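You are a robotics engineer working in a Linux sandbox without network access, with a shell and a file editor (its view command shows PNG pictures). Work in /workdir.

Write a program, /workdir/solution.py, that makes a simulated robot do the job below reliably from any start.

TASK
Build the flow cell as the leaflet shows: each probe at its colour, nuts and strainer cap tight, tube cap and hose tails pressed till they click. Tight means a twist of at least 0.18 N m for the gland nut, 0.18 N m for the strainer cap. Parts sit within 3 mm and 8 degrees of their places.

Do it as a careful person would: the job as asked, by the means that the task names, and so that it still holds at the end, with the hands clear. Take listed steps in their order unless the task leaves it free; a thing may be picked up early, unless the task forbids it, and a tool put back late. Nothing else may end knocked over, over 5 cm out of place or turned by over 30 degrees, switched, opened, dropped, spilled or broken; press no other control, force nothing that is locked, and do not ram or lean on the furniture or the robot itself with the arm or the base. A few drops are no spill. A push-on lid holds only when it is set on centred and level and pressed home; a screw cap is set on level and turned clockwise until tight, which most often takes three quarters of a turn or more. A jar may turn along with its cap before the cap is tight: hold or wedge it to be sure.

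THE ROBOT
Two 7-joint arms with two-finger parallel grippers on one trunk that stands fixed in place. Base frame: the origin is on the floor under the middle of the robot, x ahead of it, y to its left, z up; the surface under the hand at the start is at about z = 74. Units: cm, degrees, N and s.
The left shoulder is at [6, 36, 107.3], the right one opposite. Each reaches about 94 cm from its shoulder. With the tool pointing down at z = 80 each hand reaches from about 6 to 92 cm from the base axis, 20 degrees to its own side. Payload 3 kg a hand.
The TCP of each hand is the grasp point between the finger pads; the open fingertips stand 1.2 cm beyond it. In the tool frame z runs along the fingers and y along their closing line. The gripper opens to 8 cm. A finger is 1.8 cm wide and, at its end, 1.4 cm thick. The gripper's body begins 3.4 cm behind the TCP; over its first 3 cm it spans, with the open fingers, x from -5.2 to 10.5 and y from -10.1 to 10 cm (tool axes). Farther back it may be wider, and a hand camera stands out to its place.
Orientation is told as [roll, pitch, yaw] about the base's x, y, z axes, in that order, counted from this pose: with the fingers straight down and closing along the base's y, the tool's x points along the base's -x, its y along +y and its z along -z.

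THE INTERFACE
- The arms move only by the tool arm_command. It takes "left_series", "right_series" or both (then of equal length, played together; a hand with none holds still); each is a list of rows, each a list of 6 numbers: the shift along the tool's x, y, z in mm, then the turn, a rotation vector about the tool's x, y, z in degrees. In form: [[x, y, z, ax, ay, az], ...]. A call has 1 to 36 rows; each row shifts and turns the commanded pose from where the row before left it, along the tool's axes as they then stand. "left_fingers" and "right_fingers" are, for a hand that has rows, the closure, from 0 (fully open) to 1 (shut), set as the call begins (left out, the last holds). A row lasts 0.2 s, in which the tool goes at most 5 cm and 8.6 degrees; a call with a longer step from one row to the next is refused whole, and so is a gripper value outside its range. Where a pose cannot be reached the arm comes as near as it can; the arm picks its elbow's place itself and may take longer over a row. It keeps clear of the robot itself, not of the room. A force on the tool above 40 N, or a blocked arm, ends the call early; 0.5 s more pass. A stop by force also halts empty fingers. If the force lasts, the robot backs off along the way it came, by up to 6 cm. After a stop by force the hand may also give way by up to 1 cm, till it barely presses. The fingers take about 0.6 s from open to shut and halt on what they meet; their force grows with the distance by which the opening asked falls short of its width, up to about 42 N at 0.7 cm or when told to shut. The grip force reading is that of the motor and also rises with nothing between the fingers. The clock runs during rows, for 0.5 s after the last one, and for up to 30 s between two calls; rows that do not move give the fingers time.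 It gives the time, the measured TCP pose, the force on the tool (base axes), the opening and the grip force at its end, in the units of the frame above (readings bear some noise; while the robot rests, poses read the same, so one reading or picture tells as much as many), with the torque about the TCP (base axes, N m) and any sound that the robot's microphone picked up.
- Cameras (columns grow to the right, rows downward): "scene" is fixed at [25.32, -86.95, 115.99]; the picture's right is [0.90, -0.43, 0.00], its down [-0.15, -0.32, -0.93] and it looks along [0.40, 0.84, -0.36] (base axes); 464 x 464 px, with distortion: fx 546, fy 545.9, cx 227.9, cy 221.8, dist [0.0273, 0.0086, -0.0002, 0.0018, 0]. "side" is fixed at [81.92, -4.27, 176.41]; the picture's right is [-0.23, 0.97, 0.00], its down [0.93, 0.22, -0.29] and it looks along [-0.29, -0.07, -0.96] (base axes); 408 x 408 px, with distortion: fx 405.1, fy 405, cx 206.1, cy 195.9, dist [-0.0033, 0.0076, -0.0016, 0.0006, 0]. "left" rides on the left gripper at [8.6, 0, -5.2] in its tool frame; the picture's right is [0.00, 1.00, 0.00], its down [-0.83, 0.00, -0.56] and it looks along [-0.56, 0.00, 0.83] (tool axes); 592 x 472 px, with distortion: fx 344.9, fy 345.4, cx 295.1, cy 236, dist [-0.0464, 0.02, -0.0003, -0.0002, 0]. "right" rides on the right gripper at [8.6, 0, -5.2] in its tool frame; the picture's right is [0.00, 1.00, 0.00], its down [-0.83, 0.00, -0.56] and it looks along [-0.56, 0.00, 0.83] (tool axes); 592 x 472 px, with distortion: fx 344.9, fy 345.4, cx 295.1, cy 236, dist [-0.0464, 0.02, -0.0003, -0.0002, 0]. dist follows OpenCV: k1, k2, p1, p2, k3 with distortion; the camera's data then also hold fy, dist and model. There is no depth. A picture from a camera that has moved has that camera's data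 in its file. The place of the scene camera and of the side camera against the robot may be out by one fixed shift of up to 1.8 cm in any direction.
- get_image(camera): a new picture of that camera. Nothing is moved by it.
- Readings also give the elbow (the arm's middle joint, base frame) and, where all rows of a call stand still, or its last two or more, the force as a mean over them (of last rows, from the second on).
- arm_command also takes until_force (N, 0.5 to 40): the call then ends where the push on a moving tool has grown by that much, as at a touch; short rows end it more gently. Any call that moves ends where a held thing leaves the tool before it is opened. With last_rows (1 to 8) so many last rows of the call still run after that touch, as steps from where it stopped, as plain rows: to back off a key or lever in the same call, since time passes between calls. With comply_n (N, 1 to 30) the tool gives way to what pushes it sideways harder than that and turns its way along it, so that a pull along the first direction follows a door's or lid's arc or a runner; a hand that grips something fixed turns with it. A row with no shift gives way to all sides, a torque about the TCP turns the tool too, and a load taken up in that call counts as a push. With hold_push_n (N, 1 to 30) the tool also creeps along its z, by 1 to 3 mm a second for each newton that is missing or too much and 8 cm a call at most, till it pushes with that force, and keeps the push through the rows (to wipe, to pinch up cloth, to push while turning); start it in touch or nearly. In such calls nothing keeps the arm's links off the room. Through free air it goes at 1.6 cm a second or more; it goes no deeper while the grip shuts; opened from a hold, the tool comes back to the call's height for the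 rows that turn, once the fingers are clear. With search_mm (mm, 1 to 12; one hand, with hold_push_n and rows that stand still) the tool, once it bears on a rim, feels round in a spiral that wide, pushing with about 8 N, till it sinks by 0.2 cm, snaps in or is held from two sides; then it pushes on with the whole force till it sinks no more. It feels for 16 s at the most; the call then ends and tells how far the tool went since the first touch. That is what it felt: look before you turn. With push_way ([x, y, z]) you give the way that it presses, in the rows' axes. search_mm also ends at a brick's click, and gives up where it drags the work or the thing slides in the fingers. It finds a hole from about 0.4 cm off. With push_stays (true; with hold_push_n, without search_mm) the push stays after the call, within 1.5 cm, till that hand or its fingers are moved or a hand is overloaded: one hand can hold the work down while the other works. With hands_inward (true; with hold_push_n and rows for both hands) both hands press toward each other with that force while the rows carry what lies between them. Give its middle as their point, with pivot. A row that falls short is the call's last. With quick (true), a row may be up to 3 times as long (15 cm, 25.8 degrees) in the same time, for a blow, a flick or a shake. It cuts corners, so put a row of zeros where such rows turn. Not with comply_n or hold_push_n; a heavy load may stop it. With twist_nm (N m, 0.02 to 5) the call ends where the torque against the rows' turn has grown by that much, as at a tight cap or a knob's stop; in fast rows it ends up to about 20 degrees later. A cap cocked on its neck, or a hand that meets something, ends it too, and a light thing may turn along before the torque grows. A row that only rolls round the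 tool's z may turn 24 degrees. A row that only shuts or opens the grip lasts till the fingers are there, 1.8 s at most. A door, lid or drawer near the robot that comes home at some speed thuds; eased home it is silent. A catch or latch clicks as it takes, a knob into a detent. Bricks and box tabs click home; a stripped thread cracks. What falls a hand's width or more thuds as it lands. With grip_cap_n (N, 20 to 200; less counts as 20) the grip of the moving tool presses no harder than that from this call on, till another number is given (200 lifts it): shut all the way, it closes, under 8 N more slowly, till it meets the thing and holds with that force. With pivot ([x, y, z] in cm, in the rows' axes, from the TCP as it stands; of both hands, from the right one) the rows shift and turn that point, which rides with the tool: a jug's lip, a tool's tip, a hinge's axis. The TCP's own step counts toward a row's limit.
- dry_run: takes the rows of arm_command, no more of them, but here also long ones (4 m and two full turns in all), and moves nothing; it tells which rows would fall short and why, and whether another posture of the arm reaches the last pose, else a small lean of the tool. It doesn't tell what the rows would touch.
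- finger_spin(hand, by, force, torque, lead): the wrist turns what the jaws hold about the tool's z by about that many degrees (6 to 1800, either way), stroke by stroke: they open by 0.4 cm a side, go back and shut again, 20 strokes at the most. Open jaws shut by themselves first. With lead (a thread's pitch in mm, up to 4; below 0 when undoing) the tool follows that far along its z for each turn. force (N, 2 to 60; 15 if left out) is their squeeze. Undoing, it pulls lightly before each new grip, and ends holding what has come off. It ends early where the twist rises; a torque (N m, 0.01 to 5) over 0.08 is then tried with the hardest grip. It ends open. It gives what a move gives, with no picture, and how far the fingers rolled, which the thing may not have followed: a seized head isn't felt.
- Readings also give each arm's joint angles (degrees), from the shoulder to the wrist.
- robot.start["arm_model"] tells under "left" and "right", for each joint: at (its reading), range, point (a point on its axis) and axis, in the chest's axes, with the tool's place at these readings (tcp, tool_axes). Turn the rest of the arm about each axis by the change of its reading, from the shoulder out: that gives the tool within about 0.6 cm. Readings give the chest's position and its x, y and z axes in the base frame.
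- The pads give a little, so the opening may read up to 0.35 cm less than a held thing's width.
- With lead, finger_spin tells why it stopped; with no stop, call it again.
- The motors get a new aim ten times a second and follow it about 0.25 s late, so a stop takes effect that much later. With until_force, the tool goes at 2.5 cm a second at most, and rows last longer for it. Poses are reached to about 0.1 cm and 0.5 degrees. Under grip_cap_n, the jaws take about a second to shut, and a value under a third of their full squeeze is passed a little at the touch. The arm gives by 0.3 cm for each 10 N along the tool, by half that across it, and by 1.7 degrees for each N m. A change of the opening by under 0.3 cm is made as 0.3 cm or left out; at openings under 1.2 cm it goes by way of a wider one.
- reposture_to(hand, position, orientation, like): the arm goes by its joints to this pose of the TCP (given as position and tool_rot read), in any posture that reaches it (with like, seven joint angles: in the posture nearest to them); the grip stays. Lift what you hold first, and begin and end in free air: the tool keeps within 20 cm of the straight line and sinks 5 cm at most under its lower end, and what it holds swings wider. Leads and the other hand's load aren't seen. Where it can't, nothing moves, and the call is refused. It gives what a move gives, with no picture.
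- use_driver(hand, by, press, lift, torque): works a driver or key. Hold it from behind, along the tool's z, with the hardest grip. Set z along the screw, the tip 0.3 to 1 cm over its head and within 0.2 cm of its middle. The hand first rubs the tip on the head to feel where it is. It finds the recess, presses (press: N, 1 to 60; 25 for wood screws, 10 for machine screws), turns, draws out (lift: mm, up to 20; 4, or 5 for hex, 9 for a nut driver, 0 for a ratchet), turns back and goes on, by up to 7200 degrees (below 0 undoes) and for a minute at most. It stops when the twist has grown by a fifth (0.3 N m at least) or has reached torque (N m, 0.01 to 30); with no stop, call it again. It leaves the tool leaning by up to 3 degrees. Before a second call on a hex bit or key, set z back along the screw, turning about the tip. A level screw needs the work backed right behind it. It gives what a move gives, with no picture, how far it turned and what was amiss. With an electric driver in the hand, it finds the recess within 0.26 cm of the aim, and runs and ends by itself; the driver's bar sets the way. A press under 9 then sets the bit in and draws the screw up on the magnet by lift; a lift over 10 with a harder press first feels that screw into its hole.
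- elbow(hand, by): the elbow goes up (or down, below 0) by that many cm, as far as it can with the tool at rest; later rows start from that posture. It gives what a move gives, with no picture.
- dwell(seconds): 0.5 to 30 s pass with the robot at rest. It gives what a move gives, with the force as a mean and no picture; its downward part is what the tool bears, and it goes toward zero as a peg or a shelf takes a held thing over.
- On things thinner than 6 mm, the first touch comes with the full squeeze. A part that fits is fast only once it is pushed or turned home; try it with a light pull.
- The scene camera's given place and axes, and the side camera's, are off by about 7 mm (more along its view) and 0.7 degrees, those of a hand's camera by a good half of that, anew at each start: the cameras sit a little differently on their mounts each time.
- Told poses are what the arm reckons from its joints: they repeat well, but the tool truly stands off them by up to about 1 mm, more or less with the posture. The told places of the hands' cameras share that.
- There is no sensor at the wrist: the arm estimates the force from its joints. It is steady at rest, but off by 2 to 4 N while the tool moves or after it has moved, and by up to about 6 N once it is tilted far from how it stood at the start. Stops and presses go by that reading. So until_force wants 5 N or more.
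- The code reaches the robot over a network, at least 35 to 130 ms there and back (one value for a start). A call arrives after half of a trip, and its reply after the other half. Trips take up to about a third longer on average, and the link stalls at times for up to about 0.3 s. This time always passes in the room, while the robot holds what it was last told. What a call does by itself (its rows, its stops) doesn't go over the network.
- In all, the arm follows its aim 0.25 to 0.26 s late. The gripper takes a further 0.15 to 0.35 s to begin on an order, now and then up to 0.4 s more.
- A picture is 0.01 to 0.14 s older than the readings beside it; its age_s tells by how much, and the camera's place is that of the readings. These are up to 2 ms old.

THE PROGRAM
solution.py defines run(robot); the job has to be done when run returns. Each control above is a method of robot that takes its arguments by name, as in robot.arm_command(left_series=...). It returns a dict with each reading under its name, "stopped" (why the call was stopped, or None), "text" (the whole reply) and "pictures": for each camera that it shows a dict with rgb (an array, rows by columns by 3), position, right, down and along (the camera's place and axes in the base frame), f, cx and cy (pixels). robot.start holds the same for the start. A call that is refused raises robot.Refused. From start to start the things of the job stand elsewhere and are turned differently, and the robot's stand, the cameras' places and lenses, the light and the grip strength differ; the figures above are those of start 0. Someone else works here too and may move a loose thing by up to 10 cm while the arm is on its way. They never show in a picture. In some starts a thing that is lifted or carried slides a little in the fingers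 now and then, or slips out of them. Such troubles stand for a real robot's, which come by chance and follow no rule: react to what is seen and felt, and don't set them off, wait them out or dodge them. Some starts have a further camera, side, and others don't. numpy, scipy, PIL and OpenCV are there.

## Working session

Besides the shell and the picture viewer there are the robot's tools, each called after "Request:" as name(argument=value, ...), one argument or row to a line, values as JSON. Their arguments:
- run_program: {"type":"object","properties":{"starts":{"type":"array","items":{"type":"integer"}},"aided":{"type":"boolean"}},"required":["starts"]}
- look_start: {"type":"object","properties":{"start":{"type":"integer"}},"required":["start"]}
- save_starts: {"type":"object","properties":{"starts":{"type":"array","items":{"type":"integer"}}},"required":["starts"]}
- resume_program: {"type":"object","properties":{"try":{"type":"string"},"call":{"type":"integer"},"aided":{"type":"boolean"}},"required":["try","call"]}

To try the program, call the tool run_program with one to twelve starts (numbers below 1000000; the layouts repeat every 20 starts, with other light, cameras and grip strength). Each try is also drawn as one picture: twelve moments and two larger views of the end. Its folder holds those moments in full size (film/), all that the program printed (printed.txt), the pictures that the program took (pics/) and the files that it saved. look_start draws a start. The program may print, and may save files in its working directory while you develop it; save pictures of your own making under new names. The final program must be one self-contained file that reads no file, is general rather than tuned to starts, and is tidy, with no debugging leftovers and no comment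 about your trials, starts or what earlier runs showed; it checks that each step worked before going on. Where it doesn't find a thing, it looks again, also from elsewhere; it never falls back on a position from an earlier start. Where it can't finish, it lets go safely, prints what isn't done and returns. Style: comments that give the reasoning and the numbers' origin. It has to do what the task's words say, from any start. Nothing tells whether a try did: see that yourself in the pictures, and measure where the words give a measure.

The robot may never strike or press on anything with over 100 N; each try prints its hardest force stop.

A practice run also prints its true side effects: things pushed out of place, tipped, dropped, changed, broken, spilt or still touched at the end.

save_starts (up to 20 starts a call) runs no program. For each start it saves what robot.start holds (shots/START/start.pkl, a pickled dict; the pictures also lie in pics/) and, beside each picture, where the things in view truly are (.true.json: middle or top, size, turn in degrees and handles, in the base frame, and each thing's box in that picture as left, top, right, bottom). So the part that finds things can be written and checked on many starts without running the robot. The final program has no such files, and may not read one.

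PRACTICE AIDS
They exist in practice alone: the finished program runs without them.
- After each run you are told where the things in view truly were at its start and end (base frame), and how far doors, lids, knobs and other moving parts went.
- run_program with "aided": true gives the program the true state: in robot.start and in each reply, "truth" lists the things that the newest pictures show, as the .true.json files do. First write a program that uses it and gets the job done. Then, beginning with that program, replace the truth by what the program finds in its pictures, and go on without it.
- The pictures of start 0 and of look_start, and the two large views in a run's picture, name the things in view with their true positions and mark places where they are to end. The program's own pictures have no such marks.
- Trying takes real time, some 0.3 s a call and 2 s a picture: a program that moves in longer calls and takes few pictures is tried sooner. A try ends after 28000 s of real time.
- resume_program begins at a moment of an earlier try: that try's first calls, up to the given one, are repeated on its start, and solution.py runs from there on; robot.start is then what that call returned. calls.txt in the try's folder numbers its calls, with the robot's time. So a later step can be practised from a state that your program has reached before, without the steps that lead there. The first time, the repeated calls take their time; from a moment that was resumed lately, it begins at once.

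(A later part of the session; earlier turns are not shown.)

```bash
cd /workdir; cat src/50_map.py src/60_arm.py
```

```text
# ------------------------------------------------------- what is on the bench

def corners(low, high):
    return grid(*zip(low, high)).astype(float)


def prism(pose, x, y, half_x, half_y, top, radius=0.0):
    """An obstacle: a rounded rectangle, solid from its top down.

    A hand that is clear of such shapes can always rise straight up and come straight down.
    """
    return (*moved(pose, (x, y, 0))[:2], *pose[:2, 0], half_x, half_y, radius, top)


def part_prisms(part):
    level, steep = norm(part.axis[:2]), abs(part.axis[2])
    prisms = []
    for low, high, radius, _ in part.kind.drums:
        pose = flat(*part.at((low + high) / 2)[:2], bearing(part.axis))
        half, top = level * (high - low) / 2, max(part.at(low)[2], part.at(high)[2]) + level * radius
        prisms.append(prism(pose, 0, 0, half, 0, top, radius) if steep > 0.7
                      else prism(pose, 0, 0, half + steep * radius, radius, top))
    return prisms


def distances(points, prisms):
    """How far each point lies beside each prism."""
    x, y, cos, sin, half_x, half_y, radius, _ = prisms.T
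    x, y = points[:, :1] - x, points[:, 1:2] - y
    return np.maximum(np.hypot(np.maximum(abs(x * cos + y * sin) - half_x, 0),
                               np.maximum(abs(y * cos - x * sin) - half_y, 0)) - radius, 0)


def room(points, margins, prisms):
    """The least clearance of the points, in units of their margins (sideways, upward)."""
    middle = points.mean(0, keepdims=True)
    prisms = prisms[(distances(middle, prisms)[0] < np.linalg.norm((points - middle)[:, :2], axis=1).max() + 3)
                    & (prisms[:, -1] > points[:, 2].min() - 1.5)]
    above = np.maximum(points[:, 2:] - prisms[:, -1], 0)
    return float(np.hypot(distances(points, prisms) / margins[0], above / margins[1]).min(initial=3.0))


@dataclass
class Bench:
    block: np.ndarray = None
    leaflet: np.ndarray = None
    trays: dict = field(default_factory=dict)
    loose: list = field(default_factory=list)
    fitted: dict = field(default_factory=dict)     # the part in each seat

    @staticmethod
    def covers(point):
        return 36 < point[0] < 92 and abs(point[1]) < 72

    def floor_at(self, point):
        """The height of whatever a part would rest on here."""
        x, y, _ = moved(inverse(self.block), point)
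        for (*centre, top), _, outer in PORTS.values():
            if norm(np.subtract(centre, (x, y))) < outer + 0.4:
                return top
        if abs(x) < PLATE[0] and abs(y) < PLATE[1]:
            return BAR[1][2] if BAR[0][1] < y < BAR[1][1] else PLATE[2]
        on_tray = any((abs(moved(inverse(tray), point)[:2]) < TRAY[:2]).all() for tray in self.trays.values())
        return TRAY_FLOOR if on_tray else TABLE

    def open_area(self, view, on_block=False):
        """Where a picture can show a loose part: the leaflet and the labels have parts' colours."""
        area = view.free.copy()
        behind = LEAFLET[[1, 3]] * (1, 1, 0) + TABLE * Z
        view.paint(area, moved(self.leaflet, np.vstack([LEAFLET, behind])), 0)
        if not on_block:
            view.paint(area, moved(self.block, corners((*-PLATE[:2], TABLE), PLATE)), 0)
            view.paint(area, moved(self.block, corners(BAR[0], (*BAR[1][:2], 79.8))), 0)
        for part in self.fitted.values():
            view.paint(area, part.skin(None, 0.2), 0)
        return area

    def move_block(self, pose):
        self.fitted = {seat: part.carried(pose @ inverse(self.block)) for seat, part in self.fitted.items()}
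        self.block = pose

    def note(self, part):
        self.loose = [other for other in self.loose if not other.coincides(part)] + [part]

    def forget(self, part):
        same = [other for other in self.loose if other.kind is part.kind]
        nearest = min(same, key=lambda other: norm(other.middle - part.middle))
        self.loose.remove(nearest)
        return nearest

    def without(self, part):
        return replace(self, loose=[other for other in self.loose if other is not part])

    def obstacles(self):
        prisms = [prism(np.eye(4), 0, 0, 200, 200, TABLE)]
        if self.block is not None:
            prisms += [prism(self.block, 0, 0, *PLATE), prism(self.block, 0, 1, 14.1, 2.4, BAR[1][2])]
            prisms += [prism(self.block, x, y, 0, 0, top, outer) for (x, y, top), _, outer in PORTS.values()]
            for x in (-12, 12):     # a hose socket has a pedestal, and a duct to the bar
                prisms += [prism(self.block, x, -4, 1.35, 1.35, 76), prism(self.block, x, -2.2, 1, 0.8, 77.2)]
        if self.leaflet is not None:
            # A stair covers the slope; its steps are finer at the foot, where parts may roll.
            stair = np.linspace(0, 1, 13)[:, None] ** 1.5 * LEAFLET_UP
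            for low, high in zip(stair, stair[1:]):
                prisms.append(prism(self.leaflet, low[0] + 8, 0, 8.1, LEAFLET_HALF + 0.5, LEAFLET[0, 2] + high[2]))
        for side, tray in self.trays.items():
            prisms.append(prism(tray, 0, 0, *TRAY[:2], TRAY_FLOOR))
            for k in (1, -1):
                prisms += [prism(tray, k * (TRAY[0] - 0.15), 0, 0.15, *TRAY[1:]),
                           prism(tray, 0, k * (TRAY[1] - 0.15), TRAY[0], 0.15, TRAY[2])]
            prisms += [prism(tray, x, y, 0, 0, top, outer) for x, y, top, _, outer in HOLDERS[side]]
        for part in (*self.loose, *self.fitted.values()):
            prisms += part_prisms(part)
        return np.float32(prisms)


# ------------------------------------------------------------ hands and arms

CARRY = 87.3          # whatever travels stays above this: the finished cell is 86 high
GIVE = 0.015          # cm by which the arm yields sideways to a newton
# An arm waits far enough out that joint 2 is well off zero; there, joints 1 and 3 would line up.
HOME, HOME_JOINTS = np.array([63, 57, 98]), [-20, 15, 0, 113, 0, 52, -20]


@lru_cache(4096)
def tool_axes(yaw, lean):
    """The fingers always close along a level line. A positive lean raises the camera's side."""
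    return turn(Z, yaw) @ turn(Y, lean) @ FINGERS_DOWN


def yaw_and_lean(tool):
    return np.degrees([np.arctan2(-tool[0, 1], tool[1, 1]), np.arctan2(tool[2, 0], -tool[2, 2])])


def overhang(lean):
    """How far the lowest corner of a finger (1.2 long, 1.8 wide) is below the TCP."""
    return 1.2 * np.cos(np.radians(lean)) + 0.9 * abs(np.sin(np.radians(lean)))


def shell(low, high, step):
    """Points on the faces of a box."""
    points = grid(*(spaced(a, b, step) for a, b in zip(low, high)))
    return points[((points == low) | (points == high)).any(1)]


def hand_body():
    """The hand without its fingers, in the tool frame; the housing thickens toward the wrist."""
    housing = shell((-2.1, -10.2, -10), (2.1, 10.2, -3.4), 1.05)
    housing[:, 0] *= 1 + 0.08 * (-3.4 - housing[:, 2])
    wrist = [ring(z * Z, 4.6, 1, 1.5)[0] for z in spaced(-26, -10, 2)]
    return np.vstack([housing, *wrist,
                      shell((-5.2, -1.6, -8), (-2.7, 1.6, -4), 0.8),        # box opposite the camera
                      shell((7.5, -1.7, -8), (10.9, 1.7, -4.6), 0.85),      # camera
                      shell((2.5, -1.2, -9.5), (7.5, 1.2, -7.3), 1.2)])     # its strut


HAND_BODY = hand_body()
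WRIST_BALL = 6.5 * unit(shell((-1, -1, -1), (1, 1, 1), 0.4))


@lru_cache(64)
def finger_points(gap):
    """A finger is 1.45 thick at its tip and 3 at its root."""
    finger = shell((-0.9, 0, -3.3), (0.9, 1.45, 1.2), 0.45)
    finger[:, 1] = gap / 2 + finger[:, 1] * (1 + 0.24 * (1.2 - finger[:, 2]))
    return np.vstack([finger, finger * (1, -1, 1)])


def endwise(held):
    """Whether the pads bear on a held part's ends; otherwise they bear on its sides."""
    return abs(held.axis[1]) > 0.7


def contact(held, margin=0.0):
    """The width of a held part between the pads, and the length along which they touch it."""
    if endwise(held):
        radius = held.kind.drums[0][2]
        touched = float(np.clip(1.2 + radius - held.middle[2], 0, 2 * radius))
        return held.kind.length * (touched > 0), touched
    heights = np.arange(0.025, held.kind.length, 0.05)
    x, _, z = (held.at(0) + heights[:, None] * held.axis).T
    heights = heights[(abs(x) < 0.9 + margin) & (z > -0.65 - margin) & (z < 1.2 + margin)]
    radii = np.array([max(radius for low, high, radius, _ in held.kind.drums if low <= height <= high)
                      for height in heights] + [0])
    return 2 * radii.max(), 0.05 * np.sum(radii[:-1] == radii.max())


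def viewpoint(point, distance, yaw, lean):
    """The tool pose that has a point at this distance, a little above the picture's middle."""
    axes = tool_axes(yaw, lean)
    return frame(point - axes @ moved(TOLD_MOUNT, distance * unit((0, -0.1, 1))), axes)


class Arm:
    """One arm: its readings, its motions and its camera."""

    def __init__(self, robot, name, readings):
        self.robot, self.name, self.side, self.readings = robot, name, SIDE[name], readings
        self.shoulder = np.array([6, 36 * self.side, 107.3])
        self.home = frame(HOME * (1, self.side, 1), tool_axes(0, 0))
        self.mount = TOLD_MOUNT
        self.offset = np.zeros(3)    # makes both arms agree on where the block is
        self.bias = np.zeros(3)      # of the position reading against the camera's exact place
        self.aim = self.pose         # the commanded pose, to which all rows are added
        self.held = None             # the part in the fingers, in the tool frame
        self.held_gap = 0.0
        self.setbacks = 0            # how many steps have failed since it was gripped
        self.heard = ""
        self.mishaps = []            # poses in which something went wrong
        self.wound_up = False        # a joint has run into its limit

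    def read(self, what):
        return np.array(self.readings[f"{self.name}_{what}"], float)

    @property
    def pose(self):
        axes = Rotation.from_euler("xyz", self.read("tool_rot"), degrees=True).as_matrix() @ FINGERS_DOWN
        return frame(self.read("position") - self.bias + self.offset, axes)

    @property
    def gap(self):
        return float(self.read("finger_gap"))

    @property
    def parked(self):
        return norm((self.aim - self.home)[:3, 3]) < 2

    def posture(self, tool):
        """With the elbow up: the wrist centre, its distance from the shoulder, its roll and its bend.

        From arm_model: upper arm 32.7, forearm 39.3; the wrist centre lies 20.7 behind the TCP
        and 8.8 to the side of the tool's axis from which the forearm comes.
        """
        pointing = tool[:3, 2]
        hub = wrist = tool[:3, 3] - 20.7 * pointing
        for _ in range(3):
            span = norm(wrist - self.shoulder)
            line = (wrist - self.shoulder) / span
            droop = np.arccos(min(1, (39.3 ** 2 + span ** 2 - 32.7 ** 2) / (2 * 39.3 * span)))
            forearm = np.cos(droop) * line - np.sin(droop) * unit(Z - line[2] * line)
            out = unit(forearm - (forearm @ pointing) * pointing)
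            wrist = hub - 8.8 * out
        roll = np.degrees(np.arctan2(-out @ tool[:3, 1], -out @ tool[:3, 0]))
        bend = angle_between(forearm, pointing) * np.sign(out[:2] @ line[:2])
        return wrist, norm(wrist - self.shoulder), wrapped(self.side * roll + 45) - 45, bend

    def strain(self, tool):
        """What a pose costs the arm; infinite if it, or the way down to it, is out of reach.

        The arm is straight at 72; joint 7 rolls from -209 to 119; a nearly straight wrist
        makes the joints whirl; and the other hand waits beyond y = 30. A pose like one
        that has failed costs more, so that the next attempt is made another way.
        """
        cost = 1.5 * sum(norm((tool - pose)[:2, 3]) < 3 and norm((tool - pose)[:3, :3]) < 0.8
                         for pose in self.mishaps)
        for pose in (tool, raised(tool, max(0, 95 - tool[2, 3]))):
            _, span, roll, bend = self.posture(pose)
            if span > 70.7 or bend < 14 or not -195 < roll < 105 or self.side * pose[1, 3] < -30:
                return np.inf
            cost += max(0, span - 66) / 8 + max(0, 30 - bend) / 24 + abs(roll + 20) / 400
        return cost + 0.5 * self.parked

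    def within_reach(self, tool):
        """The pose, drawn toward the shoulder as far as need be."""
        while self.posture(tool)[1] > 70.7:
            tool = shifted(tool, unit((self.shoulder - tool[:3, 3]) * (1, 1, 0)))
        return tool

    def in_passing(self, tool):
        """A pose on the way, set more upright where the wrist would be nearly straight."""
        yaw, lean = yaw_and_lean(tool)
        while self.posture(tool)[3] < 40 and abs(lean) > 3:
            lean *= 0.85
            tool = frame(tool[:3, 3], tool_axes(yaw, lean))
        return self.within_reach(tool)

    def unwrapped_yaw(self, tool):
        """The tool's yaw counted so that going from one to another keeps joint 7 in its range."""
        yaw = yaw_and_lean(tool)[0]
        about = bearing(tool[:3, 3] - self.shoulder) + self.side * self.posture(tool)[2]
        return about + wrapped(yaw - about)

    def send(self, rows, gap=None, **options):
        """Plays rows; returns why they were stopped, if they were."""
        if gap is not None:
            options[f"{self.name}_fingers"] = float(np.clip(1 - gap / 8, 0, 1))
        for start in range(0, len(rows), 36):
            series = np.array(rows[start:start + 36], float).tolist()
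            reply = self.robot.arm_command(**{f"{self.name}_series": series}, **options)
            self.readings.update(reply)
            self.heard += str(reply.get("heard", ""))
            stopped = reply["stopped"] or ("out of reach" if "out of reach" in reply["text"] else None)
            if stopped:
                self.aim = self.pose
                break
        if self.held and self.gap < self.held_gap - 0.45:
            raise self.slip()
        return stopped

    def slip(self):
        """The fingers have shut further: the part is gone, or it has slid and hangs by a thinner place."""
        held, self.held = self.held, None
        self.follow([], still=4)
        if self.gap < 0.3:
            return Failed(f"the {held.kind.name} slipped out of the {self.name} hand", near=self.aim[:3, 3])
        lower = (held.carried(frame(-slide * self.aim[2, :3])) for slide in spaced(0, 4, 0.1))
        held = next((part for part in lower if 0 < contact(part)[0] < self.gap + 0.35), held)
        self.held, self.held_gap = replace(held, fit=None), self.gap
        return Failed(f"the {held.kind.name} slid in the {self.name} hand")

    def follow(self, poses, step=4.6, still=0, **options):
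        rows = []
        for pose in poses:
            shift = pose[:3, 3] - self.aim[:3, 3]
            spin = Rotation.from_matrix(self.aim[:3, :3].T @ pose[:3, :3]).as_rotvec(degrees=True)
            count = int(max(norm(shift) / step, norm(spin) / 8.5)) + 1
            rows += [[*(10 * shift / count @ self.aim[:3, :3] @ turn(spin, k / count)), *spin / count]
                     for k in range(count)]
            self.aim = pose
        return self.send(rows + [[0] * 6] * still, **options)

    def go(self, *poses, **options):
        """A move through free air."""
        stopped = self.follow(poses, **options)
        if stopped == "out of reach":
            stopped = self.follow(poses[-1:], **options)
        if stopped == "out of reach":
            self.wound_up = True
            self.mishaps.append(poses[-1])
            raise Failed(f"the {self.name} hand does not reach its pose")
        if stopped:
            self.follow([], still=2)     # time for emptied fingers to shut, so that a slip shows
            raise Failed(f"the {self.name} hand was stopped on its way ({stopped})", near=self.aim[:3, 3])

    def lifted(self, tool, prisms):
        """The pose raised until the hand and its load are above all things and clear of the leaflet."""
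        points = [HAND_BODY, finger_points(2.0)] + ([self.held.skin()] if self.held else [])
        points = moved(tool, np.vstack(points))
        rise = max(0, CARRY - points[:, 2].min())
        while room(points + rise * Z, (1.5, 1.0), prisms) < 1:
            rise += 1
        return raised(tool, rise)

    def travel(self, goal, prisms, **options):
        """Straight up, over, and straight down; a goal close by is approached directly."""
        if self.wound_up:
            self.park(prisms)
        ends = [(*self.lifted(pose, prisms)[:3, 3], self.unwrapped_yaw(pose), yaw_and_lean(pose)[1])
                for pose in (self.aim, goal)]
        change = np.subtract(*ends)
        if norm(goal[:2, 3] - self.aim[:2, 3]) > 2 or norm(change[3:]) > 12:
            count = int(max(norm(change[:3]) / 4.2, norm(change[3:]) / 8.3)) + 2
            way = [self.lifted(frame(point[:3], tool_axes(*point[3:])), prisms)
                   for point in np.linspace(*ends, count)]
            way[1:-1] = [self.lifted(self.in_passing(pose), prisms) for pose in way[1:-1]]
            if way[0][2, 3] > self.aim[2, 3] + 0.3:
                self.go(way[0])
            if way[-1][2, 3] < goal[2, 3] + 0.3:
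                return self.go(*way[1:-1], goal, **options)
            self.go(*way[1:], gap=options.get("gap"))
        return self.go(goal, **options)

    def park(self, prisms):
        """Goes home, and there puts the elbow back up: the reach is reckoned for that posture."""
        if self.parked and not self.wound_up:
            return
        self.wound_up = False
        try:
            self.travel(self.home, prisms)
        except Failed:
            if not self.wound_up:
                raise
            # A move by the joints may sink 5 on its way.
            self.follow([raised(self.lifted(self.aim, prisms), 6)])
        if self.wound_up or abs(self.read("joint angles") - HOME_JOINTS).max() > 35:
            self.wound_up = False
            try:
                reply = self.robot.reposture_to(hand=self.name, position=self.home[:3, 3].tolist(),
                                                orientation=[0, 0, 0], like=HOME_JOINTS)
            except self.robot.Refused:
                reply = self.robot.elbow(hand=self.name, by=10)
            self.readings.update(reply)
            self.aim = self.pose

    def look(self):
        """A picture. Its camera's place has no noise, so it also tells where the tool really is."""
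        picture = self.robot.get_image(camera=self.name)["pictures"][self.name]
        view = View(picture, self.mount, self.gap, self.offset)
        self.bias = self.bias + 0.3 * (self.pose - view.tool)[:3, 3]
        self.aim = view.tool
        return view

    def grip(self, held):
        """Shuts the fingers; the opening tells whether the part is between them."""
        width = contact(held)[0]
        self.follow([], still=1, gap=0, grip_cap_n=20 if held.kind in DELICATE else 200)
        if self.gap > width + 0.2:
            self.follow([], still=3)
        # The pads give by up to 0.35.
        if not width - 0.35 < self.gap < width + 0.2:
            message = f"the fingers shut to {self.gap:.1f} cm, but the {held.kind.name} is {width:.1f} wide"
            self.release(max(width, self.gap) + 0.7)
            raise Failed(message, near=self.aim[:3, 3])
        self.held, self.held_gap, self.setbacks = held, self.gap, 0

    def release(self, gap):
        self.held = None
        self.follow([], still=1, gap=gap)

    def lower(self, goal, step, force=8):
        """A guarded move; returns how far short of the goal a touch ended it."""
        self.follow([goal], step, until_force=force)
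        return norm((self.aim - goal)[:3, 3])

    def feel_in(self):
        """Lets a part that bears on a rim feel its way into the opening."""
        self.follow([], still=3, hold_push_n=10, search_mm=3, push_way=(-self.aim[2, :3]).tolist())
        self.aim = self.pose

    def press(self):
        """Pushes down, some 4 N more at each step, until it clicks or nears the 40 N limit.

        The arm bends outward under the load. That would jam the part, so each step also
        gives way to the sideways force.
        """
        unloaded = self.read("ft_force")
        for _ in range(16):
            force = self.read("ft_force") - unloaded
            if self.clicked or force[2] > 33:
                break
            if self.follow([shifted(self.aim, GIVE * force * (1, 1, 0) - 0.2 * Z)], still=1):
                break
        self.follow([self.pose], still=1)

    @property
    def clicked(self):
        return "snap" in self.heard or "click" in self.heard

    def roll(self, degrees, step=24, lead=0.0, **options):
        """Rolls the tool, clockwise if positive, and advances it by lead for each turn."""
        count = int(abs(degrees) / step) + 1
        advance = lead * degrees / 360
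        self.aim = self.aim @ frame(advance * Z, turn(Z, degrees))
        return self.send([[0, 0, 10 * advance / count, 0, 0, degrees / count]] * count, **options)
```

```bash
cd /workdir; cat src/70_plan.py
```

```text
# ---------------------------------------------------------------- planning

@dataclass(eq=False)
class Seat:
    """Where a part belongs. The heights are those of its foot."""
    kind: Kind
    port: object
    entry: float              # it meets the opening
    let_go: float             # it rests by itself
    home: float               # it is tight or has clicked
    sunk: float = -1.0        # so much of it is then hidden
    mate: "Seat" = None       # the part that it goes on or into
    finish: str = ""          # "turn" or "click"
    visited: bool = False     # a part was lowered here, and nobody has looked since
    felt: bool = False        # a part was felt to go in
    turned: float = 0.0       # degrees by which it has been screwed on
    detours: int = 0          # parts moved or looked at again for its sake
    done: bool = False

    def __str__(self):
        port = f"probe port {self.port + 1}" if isinstance(self.port, int) else f"the {self.port} port"
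        return f"the {self.kind.name} at {port}"

    def place(self, bench, height):
        """The point at this height on the line along which the part goes in."""
        if mate := bench.fitted.get(self.mate):
            return mate.at((height - mate.at(0)[2]) / mate.axis[2])
        return np.append(moved(bench.block, PORTS[self.port][0])[:2], height)

    def expected(self, bench):
        return Part(self.kind, frame(self.place(bench, self.home)), sunk=self.sunk)

    def settled(self, part):
        """The height of a part that is down is known better than a picture can tell it."""
        return part.placed(raised(part.pose, self.home - part.at(0)[2]))


def leaflet_steps(colours):
    """The seats in the leaflet's order; colours are those of the three probe ports' labels."""
    seals = [Seat(SEAL, port, 79.8, 79.1, 79.1, 0.75) for port in range(3)]
    probes = [Seat(PROBES[colours[seal.port]], seal.port, 80.7, 76.45, 76.45, 4.25, seal) for seal in seals]
    probes.sort(key=lambda seat: KINDS.index(seat.kind))
    # A nut is let go 0.3 above its thread: any lower, and the palm would meet the probe.
    nuts = [Seat(NUT, probe.port, 85.35, 79.6, 78.9, mate=probe, finish="turn") for probe in probes]
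    screen = Seat(SCREEN, "strainer", 79.6, 75.8, 75.8, 3.85)
    tube = Seat(TUBE, "sight", 78.78, 75.8, 75.8, 3.05)
    return [*seals, *probes, *nuts,
            screen, Seat(CAP, "strainer", 81.2, 78.93, 78.45, mate=screen, finish="turn"),
            tube, Seat(FLOAT, "sight", 85.4, 84.75, 78.4, mate=tube),
            Seat(LID, "sight", 85.4, 84.7, 84.45, mate=tube, finish="click"),
            *(Seat(TAIL, port, 77.2, 76.15, 76.0, 1.2, finish="click") for port in ("in", "out"))]


def seat_for(part, seats):
    return next((seat for seat in seats if seat.kind is part.kind and not seat.done), None)


@dataclass
class Move:
    """A pose in which a hand takes a part or lets it go; the cost includes what has to follow."""
    cost: float = np.inf
    arm: Arm = None
    tool: np.ndarray = None
    gap: float = 0.0          # how wide the fingers stand open there
    held: Part = None
    part: Part = None


# A plain grasp in free space costs about 1; each further step makes a mishap likelier.
HANDOVER, PUT_STANDING, PUT_LYING, PUT_INVERTED, PUT_ANYHOW = 7, 7, 20, 30, 45
YAWS = tuple(range(-180, 180, 15))
LEANS = (0, -12, 12, -24, 24)
# Low over the bench the camera (at -27) or the box opposite it (at 48) comes down to the fingertips.
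LOW_LEANS = (-27, 48)
ALL_LEANS = (*LEANS, 36, 48)
HAND_SPAN = 15     # things farther than this from a part are clear of the hand that takes it
MEETING = np.array([61, 0, 99])     # where the hands meet; their cameras then clear the cell


def cheapest(*moves):
    return min(moves, key=lambda move: move.cost, default=Move())


def crowding(clearance):
    return clearance ** -2 if clearance > 0.35 else np.inf


def finger_crowding(tool, gap, prisms):
    return crowding(room(moved(tool, finger_points(round(gap, 1))), (0.3, 0.03), prisms))


def best_pose(arm, tools, width, prisms, bound=np.inf, others=None):
    """The cheapest of these poses for fingers that open round something of this width.

    For a grasp, others are all obstacles but the part: none may come between it and a pad.
    The hand may then stand a little aside, as the pads push the part to their middle.
    """
    best, asides = Move(bound), (0,) if others is None else (0, -0.35, 0.35)
    for cost, tool in sorted(((arm.strain(tool), tool) for tool in tools), key=first):
        if cost + 0.5 >= best.cost:
            break
        body = np.vstack([moved(tool, HAND_BODY), arm.posture(tool)[0] + WRIST_BALL])
        cost += crowding(room(body, (0.9, 0.35), prisms))
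        # Something tall between the camera and the fingers spoils the pictures.
        sight = np.linspace(moved(tool, 1.2 * Z), moved(tool, TOLD_MOUNT[:3, 3]), 10)[3:] + 1.5 * Z
        cost += 4 * max(0, 1 - room(sight, (1.0, 0.8), prisms))
        for aside, spare in [(aside, 1.2) for aside in asides] + [(0, 0.7)]:
            if cost + 0.25 < best.cost:
                pose, gap = tool @ frame(aside * Y), round(width + spare, 1) if width else 0.0
                total = cost + finger_crowding(pose, gap, prisms)
                if total < best.cost and (others is None or finger_crowding(pose, width, others) < np.inf):
                    best = Move(total, arm, pose, gap)
    return best if best.arm else Move()


def hold(kind, angle, height, depth):
    """A part in the tool frame that is upright when the hand leans by this angle.

    At this height on it, its axis crosses the tool's, depth beyond the TCP.
    """
    axis = turn(Y, -angle) @ -Z
    return Part(kind, along(depth * Z - height * axis, axis))


def top_hold(kind, angle, tips):
    """A hold from above, with the fingers' lowest corner at this height on the part."""
    return hold(kind, angle, tips + overhang(angle) - 0.5 * np.cos(np.radians(angle)), 0.5)


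def hold_angle(held):
    """The lean at which a held part is upright; one held by its ends counts as lying."""
    return 90.0 if endwise(held) else float(np.degrees(np.arctan2(held.axis[0], -held.axis[2])))


def hold_cost(held):
    """A short contact is unsure, and so is one with a collar just beside the pads."""
    width, touched = contact(held)
    return 0.3 / touched ** 2 if touched > 0.34 and contact(held, 0.2)[0] == width else np.inf


def both_ways(part):
    return (part, part.reversed()) if part.kind.alike else (part,)


def carrying(held, height, point, yaw, lean):
    """The tool pose that brings this height on a held part to a point."""
    axes = tool_axes(yaw, lean)
    return frame(point - axes @ held.at(height), axes)


def grasps(part, floor):
    """The ways of taking a part: (cost, hold, yaws, lean). A lift keeps the tips off low things."""
    kind = part.kind

    def depth(height, lean, lift):
        centre = part.at(height)[2]
        tips = max(floor + 0.15, centre - 0.9) + lift
        return (tips + overhang(lean) - centre) / np.cos(np.radians(lean))

    for lift in (0, 0.3, 0.5, 0.7):
        if not part.lying:
            for lean in ALL_LEANS:
                held = (top_hold(kind, lean, kind.tips + lift) if part.upright
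                        else top_hold(kind, lean, 0.6 * kind.length + lift).reversed())
                yield 2 * lift + abs(lean) / 20, held, YAWS, lean
            continue
        # A stubby part is best taken aslant, so that it can be stood up; any other crosswise.
        heights = (kind.length / 2 + spaced(0, 0.7, 0.35) if kind.stubby
                   else (kind.across, 1, kind.length - 1))
        for angle, height in product((*range(-138, -41, 12), 63, *range(78, 139, 12)), heights):
            lean = angle - np.sign(angle) * angle_between(part.axis, Z)
            if LOW_LEANS[0] - 4 < lean < LOW_LEANS[1] + 4:
                held = hold(kind, angle, height, depth(height, lean, lift))
                cost = 2 * lift + abs(lean) / 40 + (not kind.stubby and height != kind.across)
                # Pads that meet it askew turn it square as they close.
                for askew in (0, -12, 12, -24, 24):
                    yield cost + abs(askew) / 4, held, [bearing(part.axis) + 180 * (angle > 0) + askew], lean
        # Where a wall leaves no room beside it, it can be moved by its ends.
        for lean, way, askew in product(ALL_LEANS, (Y, -Y), (0, -12, 12)) if kind.length < 6 and lift < 0.6 else ():
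            held = Part(kind, along(depth(kind.length / 2, lean, lift) * Z - kind.length / 2 * way, way))
            yield 4 * lift + abs(lean) / 20 + abs(askew) / 4, held, [bearing(part.axis) - 90 * way[1] + askew], lean


def rests(held):
    """The ways of putting a held part down: (cost, lean, its tilt when it has come to rest).

    It may be let go tilted by 0.6 of the angle at which it would tip over the other way.
    """
    if endwise(held):
        return [(PUT_LYING, 0, 90)]
    kind, ways = held.kind, []
    tipping = np.degrees(np.arctan2(kind.drums[0][2], kind.length / 2))
    inverted = PUT_STANDING if kind.alike else PUT_INVERTED if kind.stubby else np.inf
    for tilt, cost in ((0, PUT_STANDING), (90, PUT_LYING), (-90, PUT_LYING), (180, inverted)):
        exact = wrapped(hold_angle(held) - tilt)
        lean = float(np.clip(exact, *LOW_LEANS))
        limit = min(30, 0.6 * (90 - tipping if tilt % 180 else tipping))
        lowest = (held.skin() @ tool_axes(0, lean)[2]).min()
        if cost < np.inf and abs(exact - lean) <= limit and lowest < 0.5 - overhang(lean):
            ways.append((cost + 2 * abs(exact - lean) / limit, lean, tilt))
    return sorted(ways) or [(PUT_ANYHOW, 0, np.copysign(90, hold_angle(held)))]


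def meeting_pose(arm, spread):
    """The hands meet in a V of this angle, cameras outside; under 87 degrees they would touch."""
    return frame(MEETING, tool_axes(-90 * arm.side, -spread / 2))


class Planner:
    """Finds the next move for a seat's part; with no seat, for a part that is only in the way."""

    def __init__(self, arms, bench, seat=None):
        self.arms, self.bench, self.seat, self.prisms = arms, bench, seat, bench.obstacles()
        self.onward_costs = {}

    def seating(self, arm, held, yaws=YAWS):
        """Into its seat; a part that is held too low is let go some way short of it."""
        seat, best = self.seat, Move()
        held = min(both_ways(held), key=lambda part: abs(hold_angle(part)))
        lean = hold_angle(held)
        for short in (0, 0.2, 0.4, 0.6) if abs(lean) < 32 else ():
            cost = 6 * short + abs(lean) / 20
            foot = seat.place(self.bench, seat.let_go + short * (seat.entry - seat.let_go))
            if cost + 0.5 < best.cost:
                tools = [carrying(held, 0, foot, yaw, lean) for yaw in yaws]
                move = best_pose(arm, tools, contact(held)[0], self.prisms, best.cost - cost)
                best = cheapest(best, replace(move, cost=move.cost + cost, held=held))
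        return best

    def taking(self, giver, held):
        """Over to the other hand, which takes the part by its top, clear of the giver's fingers."""
        taker, = (arm for arm in self.arms if arm is not giver)
        best = Move()
        for part, angle in product(both_ways(held), LEANS):
            spread = (-hold_angle(part) - angle) % 360
            if not 87 <= spread <= 185 or endwise(part):
                continue
            giving, taking = meeting_pose(giver, spread), meeting_pose(taker, spread)
            for lift in spaced(0, 1, 0.125):
                new = top_hold(held.kind, angle, held.kind.tips + lift)
                tool = carrying(new, 0, moved(giving, part.at(0)), *yaw_and_lean(taking))
                fingers = moved(inverse(tool) @ giving, finger_points(2.0))
                if fingers[abs(fingers[:, 0]) < 1.3, 2].min(initial=9) > 1.2 + 0.3:
                    cost = HANDOVER + hold_cost(new)
                    if cost + 1 < best.cost:
                        cost += self.seating(taker, new).cost
                        best = cheapest(best, Move(cost, taker, tool, contact(new)[0] + 1.4, new, part))
                    break
        return best

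    def onward_cost(self, arm, held):
        """The cost of going on from this hold, by whichever way."""
        key = arm, held.pose[:3, 2:].round(1).tobytes()
        if key not in self.onward_costs:
            self.onward_costs[key] = self.onward(arm, held).cost
        return self.onward_costs[key]

    def onward(self, arm, held):
        """The seating or the handover that comes next, or a move with no arm to put the part down."""
        best = Move(rests(held)[0][0] + 4)
        if self.seat:
            best = cheapest(best, self.seating(arm, held))
        if self.seat and best.cost > HANDOVER:
            best = cheapest(best, self.taking(arm, held))
        return best

    def fetching(self, parts, arms, yaws=None):
        """The best grasp of any of these parts."""
        best = Move()
        surrounded = [(part, self.bench.without(part).obstacles()) for part in parts]
        for part, others in surrounded + [(part.reversed(), others) for part, others in surrounded
                                          if part.lying and part.kind.alike]:
            prisms = np.vstack([others, np.float32(part_prisms(part))])
            ways = sorted(grasps(part, self.bench.floor_at(part.middle)), key=first)
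            for (cost, held, free_yaws, lean), arm in product(ways, arms):
                cost += hold_cost(held)
                least = cost + (HANDOVER if part.lying else 1)
                if least + 0.5 >= best.cost:
                    continue
                height = (0.5 * Z - held.at(0)) @ held.axis
                tools = [carrying(held, height, part.at(height), yaw, lean)
                         for yaw in (yaws if yaws and not part.lying else free_yaws)]
                move = best_pose(arm, tools, contact(held)[0], prisms, best.cost - least, others)
                if move.arm:
                    cost += move.cost + self.onward_cost(arm, held)
                    best = cheapest(best, replace(move, cost=cost, held=held, part=part))
        return best

    def blockers(self, parts):
        """The loose parts round these, which cannot be taken; first those whose going would help."""
        def distance(other):
            return min(norm((other.middle - part.middle)[:2]) for part in parts)

        def cost_without(other):
            cost = Planner(self.arms, self.bench.without(other), self.seat).fetching(parts, self.arms).cost
            return min(cost, 2 * PUT_ANYHOW) + distance(other) - other.middle[2]

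        if not Planner(self.arms, replace(self.bench, loose=parts), None).fetching(parts, self.arms).arm:
            return []
        return sorted((other for other in self.bench.loose if other not in parts and distance(other) < HAND_SPAN),
                      key=cost_without)

    def shut_in(self, seats):
        """The loose parts for later seats that could hardly be taken once this seat is filled."""
        fitted = {**self.bench.fitted, self.seat: self.seat.expected(self.bench)}
        for part in self.bench.loose:
            if part.kind is not self.seat.kind and norm((part.middle - fitted[self.seat].middle)[:2]) < HAND_SPAN:
                later = Planner(self.arms, replace(self.bench, loose=[part], fitted=fitted), seat_for(part, seats))
                if later.fetching([part], self.arms).cost > PUT_LYING + 4:
                    yield part

    def free_spots(self, count):
        """Places on the table or in a tray that are far from everything, and from each other."""
        spots = grid(spaced(48, 72, 3), spaced(-45, 45, 3), [0])
        spots[:, 2] = [self.bench.floor_at(spot) for spot in spots]
        apart = np.where(self.prisms[:, -1] > spots[:, 2:] + 0.05, distances(spots, self.prisms), 10).min(1)
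        scores = np.where((apart > 4) & (spots[:, 2] <= TRAY_FLOOR), np.minimum(apart, 10), -np.inf)
        return spots[peaks(scores - abs(spots[:, 1]) / 15, spots, count, 14)]

    def setting_down(self, arm, held):
        """Onto the bench, so that the next grasp of it is a good one."""
        kind, best = held.kind, Move()
        for (_, lean, tilt), spot in product(rests(held), self.free_spots(5)):
            lowest = ((np.vstack([held.skin(), finger_points(2.0) + 0.1 * Z]) - held.middle)
                      @ tool_axes(0, lean)[2]).min()
            for yaws in np.split(np.array(YAWS), 4 if tilt % 180 else 1):
                tools = [carrying(held, kind.length / 2, spot - lowest * Z, yaw, lean) for yaw in yaws]
                move = best_pose(arm, tools, contact(held)[0], self.prisms, best.cost - 2)
                if move.arm:
                    axis = (unit(held.carried(move.tool).axis * (1, 1, 0) + 1e-6 * X) if tilt % 180
                            else -Z if tilt and not kind.alike else Z)
                    middle = spot + (kind.radius if tilt % 180 else kind.length / 2) * Z
                    part = Part(kind, along(middle - kind.length / 2 * axis, axis))
                    ahead = min(self.fetching([part], self.arms).cost, 2 * PUT_INVERTED)
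                    best = cheapest(best, replace(move, cost=move.cost + ahead, held=held, part=part))
        return best

    def turning(self, height):
        """The arm and the range of yaws for the longest free stroke round the seat's axis."""
        place, best = self.seat.place(self.bench, height), (0, None, 0, 0)
        for arm in self.arms:
            tools = sorted((frame(place, tool_axes(yaw, 0)) for yaw in range(-180, 180, 10)), key=arm.unwrapped_yaw)
            costs = [best_pose(arm, [tool], 2 * self.seat.kind.radius - 0.1, self.prisms).cost for tool in tools]
            for free, run in groupby(range(len(tools)), key=lambda k: costs[k] < 9):
                run = list(run)
                low, high = arm.unwrapped_yaw(tools[run[0]]), arm.unwrapped_yaw(tools[run[-1]])
                worth = (high - low) / (4 + np.mean([costs[k] for k in run])) if free and high - low > 35 else 0
                best = max(best, (worth, arm, low, high), key=first)
        return best[1:]

    def touching(self, point, leans, prisms):
        """Shut fingertips on a point; a leaning hand touches with their lower edge."""
        best = Move()
        for arm, lean in product(self.arms, leans):
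            touch = np.array([-0.9 * np.sign(lean), 0, 1.2])
            tools = [frame(point - tool_axes(yaw, lean) @ touch, tool_axes(yaw, lean)) for yaw in YAWS]
            move = best_pose(arm, tools, 0, prisms, best.cost - abs(lean) / 8)
            best = cheapest(best, replace(move, cost=move.cost + abs(lean) / 8))
        return best

    def pressing(self):
        top = self.bench.fitted[self.seat].at(self.seat.kind.length)[2]
        return self.touching(self.seat.place(self.bench, top + 0.1), LEANS, self.prisms)

    def dragging(self, part):
        """Where the fingertips meet a part that lies too close to a wall, and where that takes it.

        They push it from behind. Where they do not fit there, they bear on its far half and rub
        it along, which is less sure. The best stroke ends in the open, with a grasp to follow.
        """
        rest, skin, best = self.bench.without(part), part.skin(), Move()
        others = rest.obstacles()
        walls = others[others[:, -1] > skin[:, 2].min() + 0.3]
        for heading in range(0, 360, 30):
            way = turn(Z, heading)[:, 0]
            # The obstacles as the hand meets them along a stroke of 4.
            swept = np.vstack([others - np.pad(gone * way[:2], (0, 6)) for gone in (0, 2, 4)])
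            pushing = 0, max((part.middle - skin) @ way) + 1.8, min(skin[:, 2]) + 0.5, part_prisms(part)
            rubbing = 15, 0.45 * part.kind.radius, max(skin[:, 2]) - 0.35, []
            for cost, back, height, own in (pushing, rubbing):
                start = np.append((part.middle - back * way)[:2], height)
                move = self.touching(start, ALL_LEANS, np.vstack([swept, *own]))
                if move.arm:
                    freed = part.carried(frame(4 * way))
                    ahead = Planner(self.arms, replace(rest, loose=rest.loose + [freed]), self.seat)
                    cost += move.cost + move.arm.strain(shifted(move.tool, 4 * way))
                    cost += min(ahead.fetching([freed], self.arms).cost, 2 * PUT_ANYHOW)
                    cost -= 10 * np.minimum(distances(freed.skin(), walls).min(1), 8).mean()
                    best = cheapest(best, replace(move, cost=cost, part=freed))
                    break
        return best

    def viewpoints(self, point, distance, count, leans):
        """An arm, and poses from which its camera sees a point from different sides."""
        def outlook(arm):
            tools = [viewpoint(point, distance, yaw, lean) for yaw in YAWS for lean in leans]
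            costs = np.array([arm.strain(arm.lifted(tool, self.prisms)) for tool in tools])
            sides = np.array([tool[:3, 1] for tool in tools])
            picked = peaks(-costs, sides, count, 1.2)     # a chord of 1.2 is some 75 degrees
            return sum(costs[picked]) + 10 * (count - len(picked)), arm, [tools[k] for k in picked]

        _, arm, tools = min(map(outlook, self.arms), key=first)
        return arm, [arm.lifted(tool, self.prisms) for tool in sorted(tools, key=arm.unwrapped_yaw)]
```

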